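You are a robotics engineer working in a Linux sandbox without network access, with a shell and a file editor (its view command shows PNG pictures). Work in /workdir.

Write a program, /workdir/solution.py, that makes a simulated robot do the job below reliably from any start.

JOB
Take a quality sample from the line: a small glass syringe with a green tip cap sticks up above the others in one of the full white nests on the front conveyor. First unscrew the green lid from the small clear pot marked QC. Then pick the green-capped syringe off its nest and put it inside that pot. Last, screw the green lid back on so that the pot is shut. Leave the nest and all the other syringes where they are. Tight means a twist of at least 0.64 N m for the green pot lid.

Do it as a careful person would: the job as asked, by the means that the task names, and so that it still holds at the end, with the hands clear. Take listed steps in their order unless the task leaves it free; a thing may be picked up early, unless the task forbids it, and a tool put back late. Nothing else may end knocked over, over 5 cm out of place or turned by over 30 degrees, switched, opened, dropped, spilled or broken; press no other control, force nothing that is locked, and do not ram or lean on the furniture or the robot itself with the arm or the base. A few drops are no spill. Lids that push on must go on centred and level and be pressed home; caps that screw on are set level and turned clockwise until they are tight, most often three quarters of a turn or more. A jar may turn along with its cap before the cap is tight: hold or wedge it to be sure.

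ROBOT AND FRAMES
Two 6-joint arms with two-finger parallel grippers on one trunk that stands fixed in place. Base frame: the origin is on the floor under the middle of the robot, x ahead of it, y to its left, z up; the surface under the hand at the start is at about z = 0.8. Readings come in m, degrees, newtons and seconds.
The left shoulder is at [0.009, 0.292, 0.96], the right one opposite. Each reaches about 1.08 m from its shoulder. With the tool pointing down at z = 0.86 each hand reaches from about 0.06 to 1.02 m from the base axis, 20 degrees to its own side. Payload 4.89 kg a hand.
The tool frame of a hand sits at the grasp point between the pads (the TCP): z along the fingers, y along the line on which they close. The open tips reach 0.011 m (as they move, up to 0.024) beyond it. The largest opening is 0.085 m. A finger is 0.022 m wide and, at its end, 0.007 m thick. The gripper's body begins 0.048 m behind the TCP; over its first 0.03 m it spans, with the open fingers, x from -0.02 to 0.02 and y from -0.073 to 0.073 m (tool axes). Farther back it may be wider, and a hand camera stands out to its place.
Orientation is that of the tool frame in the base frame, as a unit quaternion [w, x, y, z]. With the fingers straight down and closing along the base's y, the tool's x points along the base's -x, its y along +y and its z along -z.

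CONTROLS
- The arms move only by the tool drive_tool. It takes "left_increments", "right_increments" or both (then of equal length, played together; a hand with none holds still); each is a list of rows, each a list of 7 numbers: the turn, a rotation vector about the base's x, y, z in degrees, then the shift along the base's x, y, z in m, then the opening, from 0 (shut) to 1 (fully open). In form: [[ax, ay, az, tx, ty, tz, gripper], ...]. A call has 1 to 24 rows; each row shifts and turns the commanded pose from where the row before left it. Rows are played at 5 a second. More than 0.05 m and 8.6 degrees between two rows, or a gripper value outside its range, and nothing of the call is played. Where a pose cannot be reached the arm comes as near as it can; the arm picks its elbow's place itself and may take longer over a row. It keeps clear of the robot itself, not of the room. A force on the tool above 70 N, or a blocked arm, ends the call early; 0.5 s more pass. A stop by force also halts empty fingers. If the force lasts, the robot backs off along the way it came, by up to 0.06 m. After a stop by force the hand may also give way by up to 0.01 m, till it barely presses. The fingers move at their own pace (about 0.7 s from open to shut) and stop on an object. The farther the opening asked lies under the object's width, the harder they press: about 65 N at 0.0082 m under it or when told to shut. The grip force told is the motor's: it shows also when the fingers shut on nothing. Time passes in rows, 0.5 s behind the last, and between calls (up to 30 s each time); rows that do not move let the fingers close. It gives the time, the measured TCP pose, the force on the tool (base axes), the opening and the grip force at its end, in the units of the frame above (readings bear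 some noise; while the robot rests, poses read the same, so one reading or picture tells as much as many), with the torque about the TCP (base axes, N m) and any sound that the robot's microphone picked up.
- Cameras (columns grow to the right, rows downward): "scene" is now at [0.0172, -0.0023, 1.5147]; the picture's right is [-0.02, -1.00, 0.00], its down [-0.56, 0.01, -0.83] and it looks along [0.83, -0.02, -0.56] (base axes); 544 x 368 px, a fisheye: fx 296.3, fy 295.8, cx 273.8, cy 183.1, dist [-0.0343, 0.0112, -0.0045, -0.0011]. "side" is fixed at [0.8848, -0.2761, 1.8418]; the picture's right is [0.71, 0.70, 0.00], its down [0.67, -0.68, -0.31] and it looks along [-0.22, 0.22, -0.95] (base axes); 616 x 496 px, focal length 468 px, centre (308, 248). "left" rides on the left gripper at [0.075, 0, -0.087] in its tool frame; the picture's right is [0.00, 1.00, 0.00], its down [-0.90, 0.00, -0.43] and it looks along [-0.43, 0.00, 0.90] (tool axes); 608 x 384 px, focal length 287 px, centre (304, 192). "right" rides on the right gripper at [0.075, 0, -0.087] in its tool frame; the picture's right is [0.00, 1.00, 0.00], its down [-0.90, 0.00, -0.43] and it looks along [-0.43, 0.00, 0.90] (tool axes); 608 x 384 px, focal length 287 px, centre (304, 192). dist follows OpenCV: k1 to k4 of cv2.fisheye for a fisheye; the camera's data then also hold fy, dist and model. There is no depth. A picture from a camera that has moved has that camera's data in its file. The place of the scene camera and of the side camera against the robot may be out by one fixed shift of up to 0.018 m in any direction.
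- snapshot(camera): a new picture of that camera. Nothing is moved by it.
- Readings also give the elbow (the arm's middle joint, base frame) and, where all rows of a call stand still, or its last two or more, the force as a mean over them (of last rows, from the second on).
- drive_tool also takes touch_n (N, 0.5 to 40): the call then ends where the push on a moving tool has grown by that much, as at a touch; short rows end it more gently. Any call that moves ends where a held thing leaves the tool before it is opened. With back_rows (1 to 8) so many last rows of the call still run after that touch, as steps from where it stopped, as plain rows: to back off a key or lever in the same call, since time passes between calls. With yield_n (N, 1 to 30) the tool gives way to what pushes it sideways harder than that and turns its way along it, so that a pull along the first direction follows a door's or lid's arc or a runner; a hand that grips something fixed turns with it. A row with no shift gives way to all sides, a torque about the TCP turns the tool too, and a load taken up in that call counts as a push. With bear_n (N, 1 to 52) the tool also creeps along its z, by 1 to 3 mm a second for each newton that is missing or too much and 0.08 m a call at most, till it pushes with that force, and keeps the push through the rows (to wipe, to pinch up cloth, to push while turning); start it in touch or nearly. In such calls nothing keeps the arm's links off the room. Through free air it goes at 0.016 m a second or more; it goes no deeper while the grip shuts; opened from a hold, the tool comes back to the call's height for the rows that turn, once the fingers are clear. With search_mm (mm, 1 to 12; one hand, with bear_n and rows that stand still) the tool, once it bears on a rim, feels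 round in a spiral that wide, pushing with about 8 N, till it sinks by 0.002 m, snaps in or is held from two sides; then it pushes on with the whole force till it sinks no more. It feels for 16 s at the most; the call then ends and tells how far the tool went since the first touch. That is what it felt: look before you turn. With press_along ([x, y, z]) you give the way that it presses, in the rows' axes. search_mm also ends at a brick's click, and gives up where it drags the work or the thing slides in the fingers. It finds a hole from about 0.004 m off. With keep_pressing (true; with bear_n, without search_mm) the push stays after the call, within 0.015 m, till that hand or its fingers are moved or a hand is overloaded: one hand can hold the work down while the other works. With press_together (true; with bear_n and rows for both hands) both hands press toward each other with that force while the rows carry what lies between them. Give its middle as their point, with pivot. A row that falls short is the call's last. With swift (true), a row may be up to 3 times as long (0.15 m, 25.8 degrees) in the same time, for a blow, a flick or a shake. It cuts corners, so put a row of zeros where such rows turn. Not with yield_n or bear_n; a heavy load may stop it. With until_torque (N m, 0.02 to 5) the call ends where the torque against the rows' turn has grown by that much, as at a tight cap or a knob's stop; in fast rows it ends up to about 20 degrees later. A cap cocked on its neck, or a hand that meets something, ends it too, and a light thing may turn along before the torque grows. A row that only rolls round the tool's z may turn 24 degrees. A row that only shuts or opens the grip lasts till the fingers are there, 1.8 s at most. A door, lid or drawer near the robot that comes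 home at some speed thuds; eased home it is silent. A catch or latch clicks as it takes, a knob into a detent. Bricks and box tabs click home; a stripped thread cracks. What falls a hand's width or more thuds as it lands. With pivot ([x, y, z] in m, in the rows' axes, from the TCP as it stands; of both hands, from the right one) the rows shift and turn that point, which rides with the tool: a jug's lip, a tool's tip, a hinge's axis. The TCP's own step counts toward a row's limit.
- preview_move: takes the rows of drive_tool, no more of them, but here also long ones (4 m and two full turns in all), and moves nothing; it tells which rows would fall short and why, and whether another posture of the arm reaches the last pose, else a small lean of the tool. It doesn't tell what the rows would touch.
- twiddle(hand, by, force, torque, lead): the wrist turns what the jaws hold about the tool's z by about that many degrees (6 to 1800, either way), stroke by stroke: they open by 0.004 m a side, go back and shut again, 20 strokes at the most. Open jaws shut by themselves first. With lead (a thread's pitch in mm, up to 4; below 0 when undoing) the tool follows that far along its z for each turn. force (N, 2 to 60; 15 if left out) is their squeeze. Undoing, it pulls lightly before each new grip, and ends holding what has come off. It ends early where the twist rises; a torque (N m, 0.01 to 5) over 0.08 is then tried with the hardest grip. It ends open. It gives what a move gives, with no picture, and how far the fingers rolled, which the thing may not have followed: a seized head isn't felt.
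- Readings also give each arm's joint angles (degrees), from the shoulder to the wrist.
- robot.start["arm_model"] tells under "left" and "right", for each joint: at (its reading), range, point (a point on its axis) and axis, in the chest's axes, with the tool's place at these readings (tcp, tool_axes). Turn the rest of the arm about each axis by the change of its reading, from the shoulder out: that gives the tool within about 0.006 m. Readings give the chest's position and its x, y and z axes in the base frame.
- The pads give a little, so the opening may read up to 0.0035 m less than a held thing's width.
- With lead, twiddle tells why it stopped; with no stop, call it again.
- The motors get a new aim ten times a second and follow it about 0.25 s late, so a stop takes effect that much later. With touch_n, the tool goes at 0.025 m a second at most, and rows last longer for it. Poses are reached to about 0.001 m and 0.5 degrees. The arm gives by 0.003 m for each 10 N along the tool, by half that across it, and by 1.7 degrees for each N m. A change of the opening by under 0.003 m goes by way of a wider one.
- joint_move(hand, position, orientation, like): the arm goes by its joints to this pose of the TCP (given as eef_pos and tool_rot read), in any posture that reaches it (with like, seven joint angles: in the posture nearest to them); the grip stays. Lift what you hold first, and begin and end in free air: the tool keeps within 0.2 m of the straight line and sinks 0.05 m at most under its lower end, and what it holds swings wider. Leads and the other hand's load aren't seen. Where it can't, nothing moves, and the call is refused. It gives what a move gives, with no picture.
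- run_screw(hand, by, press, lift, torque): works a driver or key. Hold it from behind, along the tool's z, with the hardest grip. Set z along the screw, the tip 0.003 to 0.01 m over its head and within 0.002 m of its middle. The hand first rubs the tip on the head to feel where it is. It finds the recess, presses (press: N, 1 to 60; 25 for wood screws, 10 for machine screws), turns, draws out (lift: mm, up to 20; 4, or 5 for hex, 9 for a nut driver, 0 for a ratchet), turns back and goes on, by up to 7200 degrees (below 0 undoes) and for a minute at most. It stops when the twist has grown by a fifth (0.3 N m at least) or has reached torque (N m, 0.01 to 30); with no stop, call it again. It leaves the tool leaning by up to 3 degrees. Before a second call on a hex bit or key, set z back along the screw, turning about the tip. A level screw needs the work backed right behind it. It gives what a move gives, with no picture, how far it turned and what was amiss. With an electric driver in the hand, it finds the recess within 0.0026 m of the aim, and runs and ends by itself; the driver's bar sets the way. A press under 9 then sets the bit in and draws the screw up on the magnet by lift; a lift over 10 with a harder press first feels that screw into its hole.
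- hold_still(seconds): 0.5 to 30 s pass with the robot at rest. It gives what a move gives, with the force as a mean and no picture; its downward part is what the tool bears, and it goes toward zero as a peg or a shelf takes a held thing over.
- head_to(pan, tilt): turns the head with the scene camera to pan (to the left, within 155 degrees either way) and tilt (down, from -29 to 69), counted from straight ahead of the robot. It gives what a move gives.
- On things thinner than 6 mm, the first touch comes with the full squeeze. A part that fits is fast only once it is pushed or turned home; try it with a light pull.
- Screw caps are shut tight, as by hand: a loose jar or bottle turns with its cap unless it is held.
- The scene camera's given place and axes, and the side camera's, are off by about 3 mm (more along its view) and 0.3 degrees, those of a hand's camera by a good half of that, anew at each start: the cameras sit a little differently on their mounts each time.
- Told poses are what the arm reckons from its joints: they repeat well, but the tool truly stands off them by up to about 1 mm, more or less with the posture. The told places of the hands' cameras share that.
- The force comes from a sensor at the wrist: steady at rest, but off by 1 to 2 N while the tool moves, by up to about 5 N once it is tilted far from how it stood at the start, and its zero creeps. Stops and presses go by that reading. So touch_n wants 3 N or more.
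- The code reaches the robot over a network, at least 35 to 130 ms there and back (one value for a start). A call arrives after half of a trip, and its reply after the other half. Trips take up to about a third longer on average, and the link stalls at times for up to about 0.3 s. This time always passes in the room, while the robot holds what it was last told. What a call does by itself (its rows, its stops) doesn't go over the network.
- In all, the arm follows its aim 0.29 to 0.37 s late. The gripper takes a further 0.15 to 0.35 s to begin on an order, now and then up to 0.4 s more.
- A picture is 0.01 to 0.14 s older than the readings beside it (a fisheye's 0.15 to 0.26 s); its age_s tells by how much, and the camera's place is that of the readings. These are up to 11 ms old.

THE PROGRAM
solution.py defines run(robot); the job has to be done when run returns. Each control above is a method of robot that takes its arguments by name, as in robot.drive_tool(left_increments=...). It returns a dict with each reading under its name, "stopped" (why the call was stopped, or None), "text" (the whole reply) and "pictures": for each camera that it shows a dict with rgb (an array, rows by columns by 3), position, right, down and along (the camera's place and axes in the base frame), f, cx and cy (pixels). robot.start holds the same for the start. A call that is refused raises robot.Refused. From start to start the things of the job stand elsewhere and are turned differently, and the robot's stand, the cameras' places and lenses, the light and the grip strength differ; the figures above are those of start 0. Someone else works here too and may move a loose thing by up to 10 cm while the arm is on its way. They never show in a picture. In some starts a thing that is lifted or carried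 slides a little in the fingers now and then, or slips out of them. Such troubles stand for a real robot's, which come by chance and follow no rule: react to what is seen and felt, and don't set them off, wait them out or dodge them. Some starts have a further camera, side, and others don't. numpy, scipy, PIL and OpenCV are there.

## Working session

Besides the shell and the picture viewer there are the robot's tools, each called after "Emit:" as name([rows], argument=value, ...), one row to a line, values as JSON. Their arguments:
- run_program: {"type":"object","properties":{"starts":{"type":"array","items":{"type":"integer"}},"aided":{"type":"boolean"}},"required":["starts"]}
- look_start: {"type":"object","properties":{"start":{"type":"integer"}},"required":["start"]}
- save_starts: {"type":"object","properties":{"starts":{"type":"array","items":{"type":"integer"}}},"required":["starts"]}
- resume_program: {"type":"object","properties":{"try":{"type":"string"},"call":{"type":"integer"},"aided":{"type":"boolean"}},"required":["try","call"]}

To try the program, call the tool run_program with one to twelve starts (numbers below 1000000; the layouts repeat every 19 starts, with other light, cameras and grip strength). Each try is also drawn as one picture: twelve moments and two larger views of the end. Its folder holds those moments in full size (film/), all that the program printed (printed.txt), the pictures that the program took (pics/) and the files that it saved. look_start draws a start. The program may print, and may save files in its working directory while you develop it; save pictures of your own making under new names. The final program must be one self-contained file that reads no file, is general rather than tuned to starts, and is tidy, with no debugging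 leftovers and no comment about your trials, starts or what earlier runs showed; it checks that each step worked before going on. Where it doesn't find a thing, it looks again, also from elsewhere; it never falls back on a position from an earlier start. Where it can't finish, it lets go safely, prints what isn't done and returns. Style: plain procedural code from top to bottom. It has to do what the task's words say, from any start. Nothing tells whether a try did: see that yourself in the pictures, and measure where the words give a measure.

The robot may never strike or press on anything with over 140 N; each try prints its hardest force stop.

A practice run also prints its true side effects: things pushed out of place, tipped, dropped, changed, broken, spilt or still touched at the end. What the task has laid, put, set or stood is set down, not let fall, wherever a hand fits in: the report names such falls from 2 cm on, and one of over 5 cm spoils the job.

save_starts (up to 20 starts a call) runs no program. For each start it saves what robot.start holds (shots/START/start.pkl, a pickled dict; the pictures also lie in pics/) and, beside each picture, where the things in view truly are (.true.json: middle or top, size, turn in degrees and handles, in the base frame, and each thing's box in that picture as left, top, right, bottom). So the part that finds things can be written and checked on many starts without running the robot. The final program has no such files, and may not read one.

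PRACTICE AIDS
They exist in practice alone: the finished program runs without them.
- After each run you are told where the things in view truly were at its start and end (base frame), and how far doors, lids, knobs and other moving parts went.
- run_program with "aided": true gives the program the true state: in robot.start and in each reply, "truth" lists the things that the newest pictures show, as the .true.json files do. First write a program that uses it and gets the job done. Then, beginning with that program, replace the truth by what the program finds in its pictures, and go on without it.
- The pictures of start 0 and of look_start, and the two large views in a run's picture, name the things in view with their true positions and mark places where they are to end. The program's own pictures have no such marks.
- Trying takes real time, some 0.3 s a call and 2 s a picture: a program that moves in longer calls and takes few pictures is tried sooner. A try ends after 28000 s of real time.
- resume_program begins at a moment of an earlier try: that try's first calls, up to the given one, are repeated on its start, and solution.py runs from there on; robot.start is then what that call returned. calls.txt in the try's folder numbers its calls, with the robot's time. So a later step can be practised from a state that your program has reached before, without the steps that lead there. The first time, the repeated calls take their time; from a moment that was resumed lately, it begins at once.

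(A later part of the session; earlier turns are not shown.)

Emit:
run_program(starts=[200,201,202,203,204,205,206,207,208,209,210,211])

```text
start 200: the program ran to its end; ended at 251 s after 145 calls; force stops 0; side effects: none; picture: runs/021_start200/film.png
truly, at the start (base frame, m): quality sample pot middle [0.485, 0.0, 0.841], turned -90.0 degrees; green capped syringe middle [0.976, -0.135, 0.948], turned -90.0 degrees; front right syringe nest middle [1.026, -0.135, 0.906], turned -90.0 degrees; red pot lid middle [0.61, -0.13, 0.879], turned -90.0 degrees; green pot lid middle [0.485, 0.0, 0.879], turned -90.0 degrees; reject pot middle [0.61, -0.13, 0.841], turned -90.0 degrees; steel tray middle [0.617, 0.07, 0.809], turned -88.0 degrees; blue sample rack middle [0.775, 0.32, 0.817], turned -90.0 degrees; red emergency stop button middle [0.607, -0.595, 0.907], slid to 0.0 (shut 0.0, open 0.007); row lifter switch middle [0.512, -0.595, 0.888], turned to 45.0 degrees (shut -45.0, open 45.0)
truly, at the end (base frame, m): quality sample pot middle [0.486, 0.0, 0.841], turned -91.0 degrees; green capped syringe middle [0.487, -0.001, 0.83], turned 29.0 degrees; front right syringe nest middle [1.026, -0.135, 0.906], turned -90.0 degrees; green pot lid middle [0.486, 0.0, 0.879], turned -51.0 degrees; steel tray middle [0.617, 0.07, 0.809], turned -88.0 degrees; red pot lid middle [0.61, -0.13, 0.879], turned -90.0 degrees; reject pot middle [0.61, -0.13, 0.841], turned -90.0 degrees; blue sample rack middle [0.775, 0.32, 0.817], turned -90.0 degrees
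truly, parts that move: red emergency stop button slides from 0 (shut) to 7 (open) mm: 0 at the start, 0 to 0 on the way, 0 at the end; row lifter switch turns from -45 (shut) to 45 (open) degrees: 45 at the start, 45 to 45 on the way, 45 at the end; nest stops switch turns from -45 (shut) to 45 (open) degrees: -45 at the start, -45 to -45 on the way, -45 at the end; blue reset button slides from 0 (shut) to 4 (open) mm: -0 at the start, -0 to -0 on the way, -0 at the end; right cupboard door turns from 0 (shut) to 100 (open) degrees: 0 at the start, 0 to 0 on the way, 0 at the end
The syringe is in the QC pot and the lid is screwed on with 1.03 N m.

start 201: the program ran to its end; ended at 247 s after 134 calls; force stops 0; side effects: none; picture: runs/021_start201/film.png
truly, at the start (base frame, m): quality sample pot middle [0.54, 0.084, 0.841], turned -90.0 degrees; green capped syringe middle [0.876, -0.085, 0.948], turned -90.0 degrees; front right syringe nest middle [0.926, -0.085, 0.906], turned -90.0 degrees; green pot lid middle [0.54, 0.084, 0.879], turned -90.0 degrees; red pot lid middle [0.665, -0.046, 0.879], turned -90.0 degrees; syringe middle [0.833, -0.145, 0.884], turned -90.0 degrees; syringe middle [0.843, -0.163, 0.884], turned -90.0 degrees; reject pot middle [0.665, -0.046, 0.841], turned -90.0 degrees; steel tray middle [0.672, 0.154, 0.809], turned -88.0 degrees; blue sample rack middle [0.675, 0.37, 0.817], turned -90.0 degrees; syringe middle [0.833, -0.111, 0.884], turned -90.0 degrees; syringe middle [0.843, -0.128, 0.884], turned -90.0 degrees; syringe middle [0.853, -0.145, 0.884], turned -90.0 degrees; syringe middle [0.863, -0.163, 0.884], turned -90.0 degrees; red emergency stop button middle [0.507, -0.545,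 0.907], slid to 0.0 (shut 0.0, open 0.007); syringe middle [0.853, -0.111, 0.884], turned -90.0 degrees
truly, at the end (base frame, m): quality sample pot middle [0.538, 0.082, 0.841], turned -93.0 degrees; green capped syringe middle [0.539, 0.081, 0.831], turned 32.0 degrees; front right syringe nest middle [0.926, -0.085, 0.906], turned -90.0 degrees; green pot lid middle [0.538, 0.082, 0.879], turned 22.0 degrees; steel tray middle [0.672, 0.154, 0.809], turned -88.0 degrees; red pot lid middle [0.665, -0.046, 0.879], turned -90.0 degrees; reject pot middle [0.665, -0.046, 0.841], turned -90.0 degrees; blue sample rack middle [0.675, 0.37, 0.817], turned -90.0 degrees; syringe middle [0.833, 0.164, 0.884], turned -90.0 degrees; syringe middle [0.833, 0.199, 0.884], turned -90.0 degrees; syringe middle [0.843, 0.147, 0.884], turned -90.0 degrees; syringe middle [0.833, 0.233, 0.884], turned -90.0 degrees; syringe middle [0.843, 0.181, 0.884], turned -90.0 degrees; syringe middle [0.833, -0.008, 0.884], turned -90.0 degrees; syringe middle [0.843, 0.216, 0.884], turned -90.0 degrees; syringe middle [0.853, 0.164, 0.884], turned -90.0 degrees
truly, parts that move: red emergency stop button slides from 0 (shut) to 7 (open) mm: 0 at the start, 0 to 0 on the way, 0 at the end; row lifter switch turns from -45 (shut) to 45 (open) degrees: 45 at the start, 45 to 45 on the way, 45 at the end; blue reset button slides from 0 (shut) to 4 (open) mm: -0 at the start, -0 to -0 on the way, -0 at the end
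The syringe is in the QC pot and the lid is screwed on with 1.05 N m.

start 202: the program ran to its end; ended at 272 s after 146 calls; force stops 0; side effects: none; picture: runs/021_start202/film.png
truly, at the start (base frame, m): quality sample pot middle [0.59, 0.08, 0.841], turned -90.0 degrees; green capped syringe middle [0.926, -0.085, 0.948], turned -90.0 degrees; front right syringe nest middle [0.976, -0.085, 0.906], turned -90.0 degrees; red pot lid middle [0.715, -0.05, 0.879], turned -90.0 degrees; reject pot middle [0.715, -0.05, 0.841], turned -90.0 degrees; green pot lid middle [0.59, 0.08, 0.879], turned -90.0 degrees; syringe middle [0.883, -0.145, 0.884], turned -90.0 degrees; syringe middle [0.883, -0.111, 0.884], turned -90.0 degrees; syringe middle [0.893, -0.163, 0.884], turned -90.0 degrees; syringe middle [0.893, -0.128, 0.884], turned -90.0 degrees; syringe middle [0.883, -0.077, 0.884], turned -90.0 degrees; syringe middle [0.893, -0.094, 0.884], turned -90.0 degrees; syringe middle [0.903, -0.145, 0.884], turned -90.0 degrees; syringe middle [0.883, -0.042, 0.884], turned -90.0 degrees; syringe middle [0.903, -0.111, 0.884], turned -90.0 degrees; syringe middle [0.893, -0.059, 0.884], turned -90.0 degrees
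truly, at the end (base frame, m): quality sample pot middle [0.59, 0.079, 0.841], turned -92.0 degrees; green capped syringe middle [0.59, 0.078, 0.831], turned 32.0 degrees; front right syringe nest middle [0.976, -0.085, 0.906], turned -90.0 degrees; green pot lid middle [0.59, 0.079, 0.879], turned 16.0 degrees; steel tray middle [0.722, 0.15, 0.809], turned -88.0 degrees; red pot lid middle [0.715, -0.05, 0.879], turned -90.0 degrees; reject pot middle [0.715, -0.05, 0.841], turned -90.0 degrees; blue sample rack middle [0.725, 0.37, 0.817], turned -90.0 degrees; syringe middle [0.883, 0.164, 0.884], turned -90.0 degrees; syringe middle [0.883, 0.199, 0.884], turned -90.0 degrees; syringe middle [0.893, 0.147, 0.884], turned -90.0 degrees; syringe middle [0.883, 0.233, 0.884], turned -90.0 degrees; syringe middle [0.893, 0.181, 0.884], turned -90.0 degrees; syringe middle [0.883, -0.008, 0.884], turned -90.0 degrees; syringe middle [0.893, 0.216, 0.884], turned -90.0 degrees; syringe middle [0.903, 0.164, 0.884], turned -90.0 degrees
truly, parts that move: red emergency stop button slides from 0 (shut) to 7 (open) mm: 0 at the start, 0 to 0 on the way, 0 at the end; row lifter switch turns from -45 (shut) to 45 (open) degrees: 45 at the start, 45 to 45 on the way, 45 at the end; blue reset button slides from 0 (shut) to 4 (open) mm: -0 at the start, -0 to -0 on the way, -0 at the end; nest stops switch turns from -45 (shut) to 45 (open) degrees: -45 at the start, -45 to -45 on the way, -45 at the end
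The syringe is in the QC pot and the lid is screwed on with 1.06 N m.

start 203: the program ran to its end; ended at 261 s after 147 calls; force stops 0; side effects: none; picture: runs/021_start203/film.png
truly, at the start (base frame, m): quality sample pot middle [0.64, 0.015, 0.841], turned -90.0 degrees; green capped syringe middle [0.976, -0.085, 0.948], turned -90.0 degrees; front right syringe nest middle [1.026, -0.085, 0.906], turned -90.0 degrees; red pot lid middle [0.765, -0.115, 0.879], turned -90.0 degrees; red emergency stop button middle [0.607, -0.545, 0.907], slid to 0.0 (shut 0.0, open 0.007); green pot lid middle [0.64, 0.015, 0.879], turned -90.0 degrees; row lifter switch middle [0.512, -0.545, 0.888], turned to 45.0 degrees (shut -45.0, open 45.0); reject pot middle [0.765, -0.115, 0.841], turned -90.0 degrees; blue sample rack middle [0.775, 0.37, 0.817], turned -90.0 degrees; blue reset button middle [0.605, -0.635, 0.885], slid to -0.0 (shut 0.0, open 0.004); nest stops switch middle [0.512, -0.635, 0.888], turned to -45.0 degrees (shut -45.0, open 45.0); syringe middle [0.933, -0.145, 0.884], turned -90.0 degrees; steel tray middle [0.772, 0.085, 0.809], turned -88.0 degrees; syringe middle [0.943, -0.163, 0.884], turned -90.0 degrees; syringe middle [0.933, -0.111, 0.884], turned -90.0 degrees; syringe middle [0.943, -0.128, 0.884], turned -90.0 degrees
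truly, at the end (base frame, m): quality sample pot middle [0.641, 0.015, 0.841], turned -92.0 degrees; green capped syringe middle [0.641, 0.016, 0.834], turned 24.0 degrees; front right syringe nest middle [1.026, -0.085, 0.906], turned -90.0 degrees; green pot lid middle [0.641, 0.015, 0.879], turned 7.0 degrees; steel tray middle [0.772, 0.085, 0.809], turned -88.0 degrees; red pot lid middle [0.765, -0.115, 0.879], turned -90.0 degrees; reject pot middle [0.765, -0.115, 0.841], turned -90.0 degrees; syringe middle [0.933, -0.008, 0.884], turned -90.0 degrees; syringe middle [0.933, 0.164, 0.884], turned -90.0 degrees; syringe middle [0.933, -0.042, 0.884], turned -90.0 degrees; syringe middle [0.943, 0.147, 0.884], turned -90.0 degrees; syringe middle [0.943, -0.025, 0.884], turned -90.0 degrees; syringe middle [0.933, -0.077, 0.884], turned -90.0 degrees; syringe middle [0.933, 0.199, 0.884], turned -90.0 degrees; blue sample rack middle [0.775, 0.37, 0.817], turned -90.0 degrees; syringe middle [0.943, -0.059, 0.884], turned -90.0 degrees
truly, parts that move: red emergency stop button slides from 0 (shut) to 7 (open) mm: 0 at the start, 0 to 0 on the way, 0 at the end; row lifter switch turns from -45 (shut) to 45 (open) degrees: 45 at the start, 45 to 45 on the way, 45 at the end; blue reset button slides from 0 (shut) to 4 (open) mm: -0 at the start, -0 to -0 on the way, -0 at the end; nest stops switch turns from -45 (shut) to 45 (open) degrees: -45 at the start, -45 to -45 on the way, -45 at the end
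The syringe is in the QC pot and the lid is screwed on with 1.03 N m.

start 204: the program ran to its end; ended at 236 s after 134 calls; force stops 0; side effects: none; picture: runs/021_start204/film.png
truly, at the start (base frame, m): quality sample pot middle [0.444, 0.05, 0.841], turned -90.0 degrees; green capped syringe middle [0.926, -0.085, 0.948], turned -90.0 degrees; front right syringe nest middle [0.976, -0.085, 0.906], turned -90.0 degrees; red pot lid middle [0.569, -0.08, 0.879], turned -90.0 degrees; reject pot middle [0.569, -0.08, 0.841], turned -90.0 degrees; green pot lid middle [0.444, 0.05, 0.879], turned -90.0 degrees; blue sample rack middle [0.725, 0.37, 0.817], turned -90.0 degrees; syringe middle [0.883, -0.145, 0.884], turned -90.0 degrees; syringe middle [0.893, -0.163, 0.884], turned -90.0 degrees; syringe middle [0.883, -0.111, 0.884], turned -90.0 degrees; syringe middle [0.893, -0.128, 0.884], turned -90.0 degrees; steel tray middle [0.576, 0.12, 0.809], turned -88.0 degrees; red emergency stop button middle [0.557, -0.545, 0.907], slid to 0.0 (shut 0.0, open 0.007); syringe middle [0.903, -0.145, 0.884], turned -90.0 degrees; syringe middle [0.883, -0.077, 0.884], turned -90.0 degrees; syringe middle [0.893, -0.094, 0.884], turned -90.0 degrees
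truly, at the end (base frame, m): quality sample pot middle [0.444, 0.049, 0.841], turned -90.0 degrees; green capped syringe middle [0.445, 0.051, 0.835], turned 20.0 degrees; front right syringe nest middle [0.976, -0.085, 0.906], turned -90.0 degrees; green pot lid middle [0.444, 0.049, 0.879], turned 48.0 degrees; steel tray middle [0.576, 0.12, 0.809], turned -88.0 degrees; red pot lid middle [0.569, -0.08, 0.879], turned -90.0 degrees; reject pot middle [0.569, -0.08, 0.841], turned -90.0 degrees; blue sample rack middle [0.725, 0.37, 0.817], turned -90.0 degrees
truly, parts that move: red emergency stop button slides from 0 (shut) to 7 (open) mm: 0 at the start, 0 to 0 on the way, 0 at the end; row lifter switch turns from -45 (shut) to 45 (open) degrees: 45 at the start, 45 to 45 on the way, 45 at the end; blue reset button slides from 0 (shut) to 4 (open) mm: -0 at the start, -0 to -0 on the way, -0 at the end; nest stops switch turns from -45 (shut) to 45 (open) degrees: -45 at the start, -45 to -45 on the way, -45 at the end; right cupboard door turns from 0 (shut) to 100 (open) degrees: 0 at the start, 0 to 0 on the way, 0 at the end
The syringe is in the QC pot and the lid is screwed on with 1.03 N m.

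start 205: the program ran to its end; ended at 262 s after 151 calls; force stops 0; side effects: none; picture: runs/021_start205/film.png
truly, at the start (base frame, m): quality sample pot middle [0.54, -0.104, 0.841], turned -90.0 degrees; green capped syringe middle [0.876, -0.085, 0.948], turned -90.0 degrees; front right syringe nest middle [0.926, -0.085, 0.906], turned -90.0 degrees; red emergency stop button middle [0.507, -0.545, 0.907], slid to 0.0 (shut 0.0, open 0.007); row lifter switch middle [0.412, -0.545, 0.888], turned to 45.0 degrees (shut -45.0, open 45.0); red pot lid middle [0.665, -0.234, 0.879], turned -90.0 degrees; blue reset button middle [0.505, -0.635, 0.885], slid to -0.0 (shut 0.0, open 0.004); green pot lid middle [0.54, -0.104, 0.879], turned -90.0 degrees; nest stops switch middle [0.412, -0.635, 0.888], turned to -45.0 degrees (shut -45.0, open 45.0); reject pot middle [0.665, -0.234, 0.841], turned -90.0 degrees; white lamp test button middle [0.505, -0.715, 0.885], slid to -0.0 (shut 0.0, open 0.004); front belt switch middle [0.412, -0.725, 0.888], turned to 0.0 degrees (shut -50.0, open 50.0); steel tray middle [0.672, -0.034, 0.809], turned -88.0 degrees
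truly, at the end (base frame, m): quality sample pot middle [0.54, -0.104, 0.841], turned -91.0 degrees; green capped syringe middle [0.541, -0.105, 0.83], turned 29.0 degrees; front right syringe nest middle [0.926, -0.085, 0.906], turned -90.0 degrees; green pot lid middle [0.54, -0.104, 0.879], turned 7.0 degrees; steel tray middle [0.672, -0.034, 0.809], turned -88.0 degrees; red pot lid middle [0.665, -0.234, 0.879], turned -90.0 degrees; reject pot middle [0.665, -0.234, 0.841], turned -90.0 degrees; syringe middle [0.833, -0.042, 0.884], turned -90.0 degrees; syringe middle [0.833, -0.008, 0.884], turned -90.0 degrees; syringe middle [0.833, -0.076, 0.884], turned -90.0 degrees; syringe middle [0.843, -0.025, 0.884], turned -90.0 degrees; syringe middle [0.833, -0.111, 0.884], turned -90.0 degrees; syringe middle [0.843, -0.059, 0.884], turned -90.0 degrees; syringe middle [0.843, -0.094, 0.884], turned -90.0 degrees; syringe middle [0.853, -0.042, 0.884], turned -90.0 degrees; syringe middle [0.853, -0.008, 0.884], turned -90.0 degrees
truly, parts that move: red emergency stop button slides from 0 (shut) to 7 (open) mm: 0 at the start, 0 to 0 on the way, 0 at the end; row lifter switch turns from -45 (shut) to 45 (open) degrees: 45 at the start, 45 to 45 on the way, 45 at the end; blue reset button slides from 0 (shut) to 4 (open) mm: -0 at the start, -0 to -0 on the way, -0 at the end; nest stops switch turns from -45 (shut) to 45 (open) degrees: -45 at the start, -45 to -45 on the way, -45 at the end; white lamp test button slides from 0 (shut) to 4 (open) mm: -0 at the start, -0 to -0 on the way, -0 at the end; front belt switch turns from -50 (shut) to 50 (open) degrees: 0 at the start, 0 to 0 on the way, 0 at the end
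The syringe is in the QC pot and the lid is screwed on with 1.04 N m.

start 206: the program ran to its end; ended at 250 s after 134 calls; force stops 0; side effects: none; picture: runs/021_start206/film.png
truly, at the start (base frame, m): quality sample pot middle [0.431, 0.0, 0.841], turned -90.0 degrees; green capped syringe middle [0.926, -0.135, 0.948], turned -90.0 degrees; front right syringe nest middle [0.976, -0.135, 0.906], turned -90.0 degrees; red pot lid middle [0.556, -0.13, 0.879], turned -90.0 degrees; green pot lid middle [0.431, 0.0, 0.879], turned -90.0 degrees; steel tray middle [0.563, 0.07, 0.809], turned -88.0 degrees; reject pot middle [0.556, -0.13, 0.841], turned -90.0 degrees; blue sample rack middle [0.725, 0.32, 0.817], turned -90.0 degrees; syringe middle [0.883, 0.183, 0.884], turned -90.0 degrees; syringe middle [0.883, 0.149, 0.884], turned -90.0 degrees; syringe middle [0.883, 0.217, 0.884], turned -90.0 degrees
truly, at the end (base frame, m): quality sample pot middle [0.43, -0.002, 0.841], turned -91.0 degrees; green capped syringe middle [0.428, -0.002, 0.835], turned 4.0 degrees; front right syringe nest middle [0.976, -0.135, 0.906], turned -90.0 degrees; green pot lid middle [0.43, -0.002, 0.879], turned 52.0 degrees; steel tray middle [0.563, 0.07, 0.809], turned -88.0 degrees; red pot lid middle [0.556, -0.13, 0.879], turned -90.0 degrees; reject pot middle [0.556, -0.13, 0.841], turned -90.0 degrees; blue sample rack middle [0.725, 0.32, 0.817], turned -90.0 degrees
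truly, parts that move: red emergency stop button slides from 0 (shut) to 7 (open) mm: 0 at the start, 0 to 0 on the way, 0 at the end; row lifter switch turns from -45 (shut) to 45 (open) degrees: 45 at the start, 45 to 45 on the way, 45 at the end; blue reset button slides from 0 (shut) to 4 (open) mm: -0 at the start, -0 to -0 on the way, -0 at the end; nest stops switch turns from -45 (shut) to 45 (open) degrees: -45 at the start, -45 to -45 on the way, -45 at the end; right cupboard door turns from 0 (shut) to 100 (open) degrees: 0 at the start, 0 to 0 on the way, 0 at the end
The syringe is in the QC pot and the lid is screwed on with 1.02 N m.

start 207: the program ran to its end; ended at 249 s after 140 calls; force stops 0; side effects: none; picture: runs/021_start207/film.png
truly, at the start (base frame, m): quality sample pot middle [0.59, -0.123, 0.841], turned -90.0 degrees; green capped syringe middle [0.926, -0.085, 0.948], turned -90.0 degrees; front right syringe nest middle [0.976, -0.085, 0.906], turned -90.0 degrees; green pot lid middle [0.59, -0.123, 0.879], turned -90.0 degrees; red pot lid middle [0.715, -0.253, 0.879], turned -90.0 degrees; red emergency stop button middle [0.557, -0.545, 0.907], slid to 0.0 (shut 0.0, open 0.007); row lifter switch middle [0.462, -0.545, 0.888], turned to 45.0 degrees (shut -45.0, open 45.0); reject pot middle [0.715, -0.253, 0.841], turned -90.0 degrees; steel tray middle [0.722, -0.053, 0.809], turned -88.0 degrees; syringe middle [0.883, 0.164, 0.884], turned -90.0 degrees; syringe middle [0.883, 0.199, 0.884], turned -90.0 degrees; syringe middle [0.893, 0.147, 0.884], turned -90.0 degrees; syringe middle [0.893, 0.181, 0.884], turned -90.0 degrees; nest stops switch middle [0.462, -0.635, 0.888], turned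 to -45.0 degrees (shut -45.0, open 45.0); blue sample rack middle [0.725, 0.37, 0.817], turned -90.0 degrees; syringe middle [0.883, 0.233, 0.884], turned -90.0 degrees
truly, at the end (base frame, m): quality sample pot middle [0.592, -0.123, 0.841], turned -89.0 degrees; green capped syringe middle [0.592, -0.121, 0.835], turned 26.0 degrees; front right syringe nest middle [0.976, -0.085, 0.906], turned -90.0 degrees; green pot lid middle [0.592, -0.123, 0.879], turned 12.0 degrees; steel tray middle [0.722, -0.053, 0.809], turned -88.0 degrees; red pot lid middle [0.715, -0.253, 0.879], turned -90.0 degrees; reject pot middle [0.715, -0.253, 0.841], turned -90.0 degrees; syringe middle [0.883, -0.042, 0.884], turned -90.0 degrees; syringe middle [0.883, -0.077, 0.884], turned -90.0 degrees; syringe middle [0.883, -0.008, 0.884], turned -90.0 degrees; syringe middle [0.883, -0.111, 0.884], turned -90.0 degrees; syringe middle [0.893, -0.059, 0.884], turned -90.0 degrees; syringe middle [0.893, -0.025, 0.884], turned -90.0 degrees; syringe middle [0.893, -0.094, 0.884], turned -90.0 degrees; syringe middle [0.883, -0.145, 0.884], turned -90.0 degrees; syringe middle [0.893, -0.128, 0.884], turned -90.0 degrees
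truly, parts that move: red emergency stop button slides from 0 (shut) to 7 (open) mm: 0 at the start, 0 to 0 on the way, 0 at the end; row lifter switch turns from -45 (shut) to 45 (open) degrees: 45 at the start, 45 to 45 on the way, 45 at the end; nest stops switch turns from -45 (shut) to 45 (open) degrees: -45 at the start, -45 to -45 on the way, -45 at the end; blue reset button slides from 0 (shut) to 4 (open) mm: -0 at the start, -0 to -0 on the way, -0 at the end
The syringe is in the QC pot and the lid is screwed on with 0.97 N m.

start 208: the program ran to its end; ended at 266 s after 149 calls; force stops 0; side effects: none; picture: runs/021_start208/film.png
truly, at the start (base frame, m): quality sample pot middle [0.459, 0.05, 0.841], turned -90.0 degrees; green capped syringe middle [0.926, -0.085, 0.948], turned -90.0 degrees; front right syringe nest middle [0.976, -0.085, 0.906], turned -90.0 degrees; red pot lid middle [0.584, -0.08, 0.879], turned -90.0 degrees; blue sample rack middle [0.725, 0.37, 0.817], turned -90.0 degrees; syringe middle [0.883, 0.267, 0.884], turned -90.0 degrees; syringe middle [0.883, 0.233, 0.884], turned -90.0 degrees; syringe middle [0.883, 0.302, 0.884], turned -90.0 degrees; syringe middle [0.883, 0.199, 0.884], turned -90.0 degrees; syringe middle [0.893, 0.25, 0.884], turned -90.0 degrees; syringe middle [0.893, 0.285, 0.884], turned -90.0 degrees; syringe middle [0.893, 0.216, 0.884], turned -90.0 degrees; steel tray middle [0.591, 0.12, 0.809], turned -88.0 degrees; syringe middle [0.903, 0.267, 0.884], turned -90.0 degrees; syringe middle [0.883, 0.164, 0.884], turned -90.0 degrees; syringe middle [0.903, 0.233, 0.884], turned -90.0 degrees
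truly, at the end (base frame, m): quality sample pot middle [0.458, 0.049, 0.841], turned -91.0 degrees; green capped syringe middle [0.46, 0.049, 0.831], turned 36.0 degrees; front right syringe nest middle [0.976, -0.085, 0.906], turned -90.0 degrees; green pot lid middle [0.458, 0.049, 0.879], turned 7.0 degrees; steel tray middle [0.591, 0.12, 0.809], turned -88.0 degrees; red pot lid middle [0.584, -0.08, 0.879], turned -90.0 degrees; reject pot middle [0.584, -0.08, 0.841], turned -90.0 degrees; blue sample rack middle [0.725, 0.37, 0.817], turned -90.0 degrees
truly, parts that move: red emergency stop button slides from 0 (shut) to 7 (open) mm: 0 at the start, 0 to 0 on the way, 0 at the end; row lifter switch turns from -45 (shut) to 45 (open) degrees: 45 at the start, 45 to 45 on the way, 45 at the end; blue reset button slides from 0 (shut) to 4 (open) mm: -0 at the start, -0 to -0 on the way, -0 at the end; nest stops switch turns from -45 (shut) to 45 (open) degrees: -45 at the start, -45 to -45 on the way, -45 at the end; right cupboard door turns from 0 (shut) to 100 (open) degrees: 0 at the start, 0 to 0 on the way, 0 at the end
The syringe is in the QC pot and the lid is screwed on with 1.07 N m.

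start 209: the program ran to its end; ended at 245 s after 142 calls; force stops 0; side effects: none; picture: runs/021_start209/film.png
truly, at the start (base frame, m): quality sample pot middle [0.59, -0.044, 0.841], turned -90.0 degrees; green capped syringe middle [0.926, -0.085, 0.948], turned -90.0 degrees; front right syringe nest middle [0.976, -0.085, 0.906], turned -90.0 degrees; green pot lid middle [0.59, -0.044, 0.879], turned -90.0 degrees; blue sample rack middle [0.725, 0.37, 0.817], turned -90.0 degrees; red pot lid middle [0.715, -0.174, 0.879], turned -90.0 degrees; red emergency stop button middle [0.557, -0.545, 0.907], slid to 0.0 (shut 0.0, open 0.007); syringe middle [0.883, 0.233, 0.884], turned -90.0 degrees; syringe middle [0.883, 0.267, 0.884], turned -90.0 degrees; syringe middle [0.883, 0.199, 0.884], turned -90.0 degrees; syringe middle [0.883, 0.302, 0.884], turned -90.0 degrees; syringe middle [0.883, 0.164, 0.884], turned -90.0 degrees; row lifter switch middle [0.462, -0.545, 0.888], turned to 45.0 degrees (shut -45.0, open 45.0); syringe middle [0.893, 0.25, 0.884], turned -90.0 degrees; syringe middle [0.893, 0.216, 0.884], turned -90.0 degrees; syringe middle [0.893, 0.285, 0.884], turned -90.0 degrees
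truly, at the end (base frame, m): quality sample pot middle [0.59, -0.045, 0.841], turned -91.0 degrees; green capped syringe middle [0.591, -0.044, 0.835], turned 23.0 degrees; front right syringe nest middle [0.976, -0.085, 0.906], turned -90.0 degrees; green pot lid middle [0.59, -0.045, 0.879], turned 7.0 degrees; steel tray middle [0.722, 0.026, 0.809], turned -88.0 degrees; red pot lid middle [0.715, -0.174, 0.879], turned -90.0 degrees; reject pot middle [0.715, -0.174, 0.841], turned -90.0 degrees; syringe middle [0.883, -0.008, 0.884], turned -90.0 degrees; syringe middle [0.883, -0.042, 0.884], turned -90.0 degrees; syringe middle [0.893, -0.025, 0.884], turned -90.0 degrees; syringe middle [0.883, -0.077, 0.884], turned -90.0 degrees; syringe middle [0.883, -0.111, 0.884], turned -90.0 degrees; syringe middle [0.893, -0.059, 0.884], turned -90.0 degrees; syringe middle [0.903, -0.008, 0.884], turned -90.0 degrees; syringe middle [0.893, -0.094, 0.884], turned -90.0 degrees; syringe middle [0.903, -0.042, 0.884], turned -90.0 degrees
truly, parts that move: red emergency stop button slides from 0 (shut) to 7 (open) mm: 0 at the start, 0 to 0 on the way, 0 at the end; row lifter switch turns from -45 (shut) to 45 (open) degrees: 45 at the start, 45 to 45 on the way, 45 at the end; blue reset button slides from 0 (shut) to 4 (open) mm: -0 at the start, -0 to -0 on the way, -0 at the end; nest stops switch turns from -45 (shut) to 45 (open) degrees: -45 at the start, -45 to -45 on the way, -45 at the end
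The syringe is in the QC pot and the lid is screwed on with 1.02 N m.

start 210: the program ran to its end; ended at 260 s after 148 calls; force stops 0; side effects: none; picture: runs/021_start210/film.png
truly, at the start (base frame, m): quality sample pot middle [0.54, 0.103, 0.841], turned -90.0 degrees; green capped syringe middle [0.876, -0.085, 0.948], turned -90.0 degrees; front right syringe nest middle [0.926, -0.085, 0.906], turned -90.0 degrees; red pot lid middle [0.665, -0.027, 0.879], turned -90.0 degrees; reject pot middle [0.665, -0.027, 0.841], turned -90.0 degrees; green pot lid middle [0.54, 0.103, 0.879], turned -90.0 degrees; syringe middle [0.833, -0.111, 0.884], turned -90.0 degrees; syringe middle [0.833, -0.145, 0.884], turned -90.0 degrees; syringe middle [0.833, -0.077, 0.884], turned -90.0 degrees; syringe middle [0.843, -0.128, 0.884], turned -90.0 degrees; syringe middle [0.843, -0.094, 0.884], turned -90.0 degrees; syringe middle [0.843, -0.163, 0.884], turned -90.0 degrees; syringe middle [0.833, -0.042, 0.884], turned -90.0 degrees; syringe middle [0.843, -0.059, 0.884], turned -90.0 degrees; syringe middle [0.853, -0.111, 0.884], turned -90.0 degrees; syringe middle [0.853, -0.145, 0.884], turned -90.0 degrees
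truly, at the end (base frame, m): quality sample pot middle [0.539, 0.102, 0.841], turned -92.0 degrees; green capped syringe middle [0.54, 0.104, 0.835], turned 35.0 degrees; front right syringe nest middle [0.926, -0.085, 0.906], turned -90.0 degrees; green pot lid middle [0.539, 0.102, 0.879], turned 4.0 degrees; steel tray middle [0.672, 0.173, 0.809], turned -88.0 degrees; red pot lid middle [0.665, -0.027, 0.879], turned -90.0 degrees; reject pot middle [0.665, -0.027, 0.841], turned -90.0 degrees; blue sample rack middle [0.675, 0.37, 0.817], turned -90.0 degrees; syringe middle [0.833, 0.164, 0.884], turned -90.0 degrees; syringe middle [0.833, 0.199, 0.884], turned -90.0 degrees; syringe middle [0.833, 0.233, 0.884], turned -90.0 degrees; syringe middle [0.843, 0.181, 0.884], turned -90.0 degrees; syringe middle [0.843, 0.147, 0.884], turned -90.0 degrees; syringe middle [0.843, 0.216, 0.884], turned -90.0 degrees; syringe middle [0.833, 0.267, 0.884], turned -90.0 degrees; syringe middle [0.833, -0.008, 0.884], turned -90.0 degrees
truly, parts that move: red emergency stop button slides from 0 (shut) to 7 (open) mm: 0 at the start, 0 to 0 on the way, 0 at the end; row lifter switch turns from -45 (shut) to 45 (open) degrees: 45 at the start, 45 to 45 on the way, 45 at the end; blue reset button slides from 0 (shut) to 4 (open) mm: -0 at the start, -0 to -0 on the way, -0 at the end; nest stops switch turns from -45 (shut) to 45 (open) degrees: -45 at the start, -45 to -45 on the way, -45 at the end
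The syringe is in the QC pot and the lid is screwed on with 1.05 N m.

start 211: the program ran to its end; ended at 254 s after 138 calls; force stops 0; side effects: none; picture: runs/021_start211/film.png
truly, at the start (base frame, m): quality sample pot middle [0.59, 0.004, 0.841], turned -90.0 degrees; green capped syringe middle [0.926, -0.085, 0.948], turned -90.0 degrees; front right syringe nest middle [0.976, -0.085, 0.906], turned -90.0 degrees; red emergency stop button middle [0.557, -0.545, 0.907], slid to 0.0 (shut 0.0, open 0.007); row lifter switch middle [0.462, -0.545, 0.888], turned to 45.0 degrees (shut -45.0, open 45.0); red pot lid middle [0.715, -0.126, 0.879], turned -90.0 degrees; reject pot middle [0.715, -0.126, 0.841], turned -90.0 degrees; blue reset button middle [0.555, -0.635, 0.885], slid to -0.0 (shut 0.0, open 0.004); green pot lid middle [0.59, 0.004, 0.879], turned -90.0 degrees; nest stops switch middle [0.462, -0.635, 0.888], turned to -45.0 degrees (shut -45.0, open 45.0); syringe middle [0.883, -0.145, 0.884], turned -90.0 degrees; syringe middle [0.893, -0.163, 0.884], turned -90.0 degrees; blue sample rack middle [0.725, 0.37, 0.817], turned -90.0 degrees
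truly, at the end (base frame, m): quality sample pot middle [0.59, 0.003, 0.841], turned -92.0 degrees; green capped syringe middle [0.591, 0.002, 0.83], turned 31.0 degrees; front right syringe nest middle [0.976, -0.085, 0.906], turned -90.0 degrees; green pot lid middle [0.59, 0.003, 0.879], turned 7.0 degrees; steel tray middle [0.722, 0.074, 0.809], turned -88.0 degrees; red pot lid middle [0.715, -0.126, 0.879], turned -90.0 degrees; reject pot middle [0.715, -0.126, 0.841], turned -90.0 degrees; syringe middle [0.883, -0.008, 0.884], turned -90.0 degrees; syringe middle [0.883, -0.042, 0.884], turned -90.0 degrees; syringe middle [0.883, 0.164, 0.884], turned -90.0 degrees; syringe middle [0.893, 0.147, 0.884], turned -90.0 degrees; syringe middle [0.883, -0.077, 0.884], turned -90.0 degrees; syringe middle [0.893, -0.025, 0.884], turned -90.0 degrees; syringe middle [0.893, -0.059, 0.884], turned -90.0 degrees; syringe middle [0.883, 0.199, 0.884], turned -90.0 degrees; syringe middle [0.903, -0.008, 0.884], turned -90.0 degrees
truly, parts that move: red emergency stop button slides from 0 (shut) to 7 (open) mm: 0 at the start, 0 to 0 on the way, 0 at the end; row lifter switch turns from -45 (shut) to 45 (open) degrees: 45 at the start, 45 to 45 on the way, 45 at the end; blue reset button slides from 0 (shut) to 4 (open) mm: -0 at the start, -0 to -0 on the way, -0 at the end; nest stops switch turns from -45 (shut) to 45 (open) degrees: -45 at the start, -45 to -45 on the way, -45 at the end
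The syringe is in the QC pot and the lid is screwed on with 1.02 N m.
```

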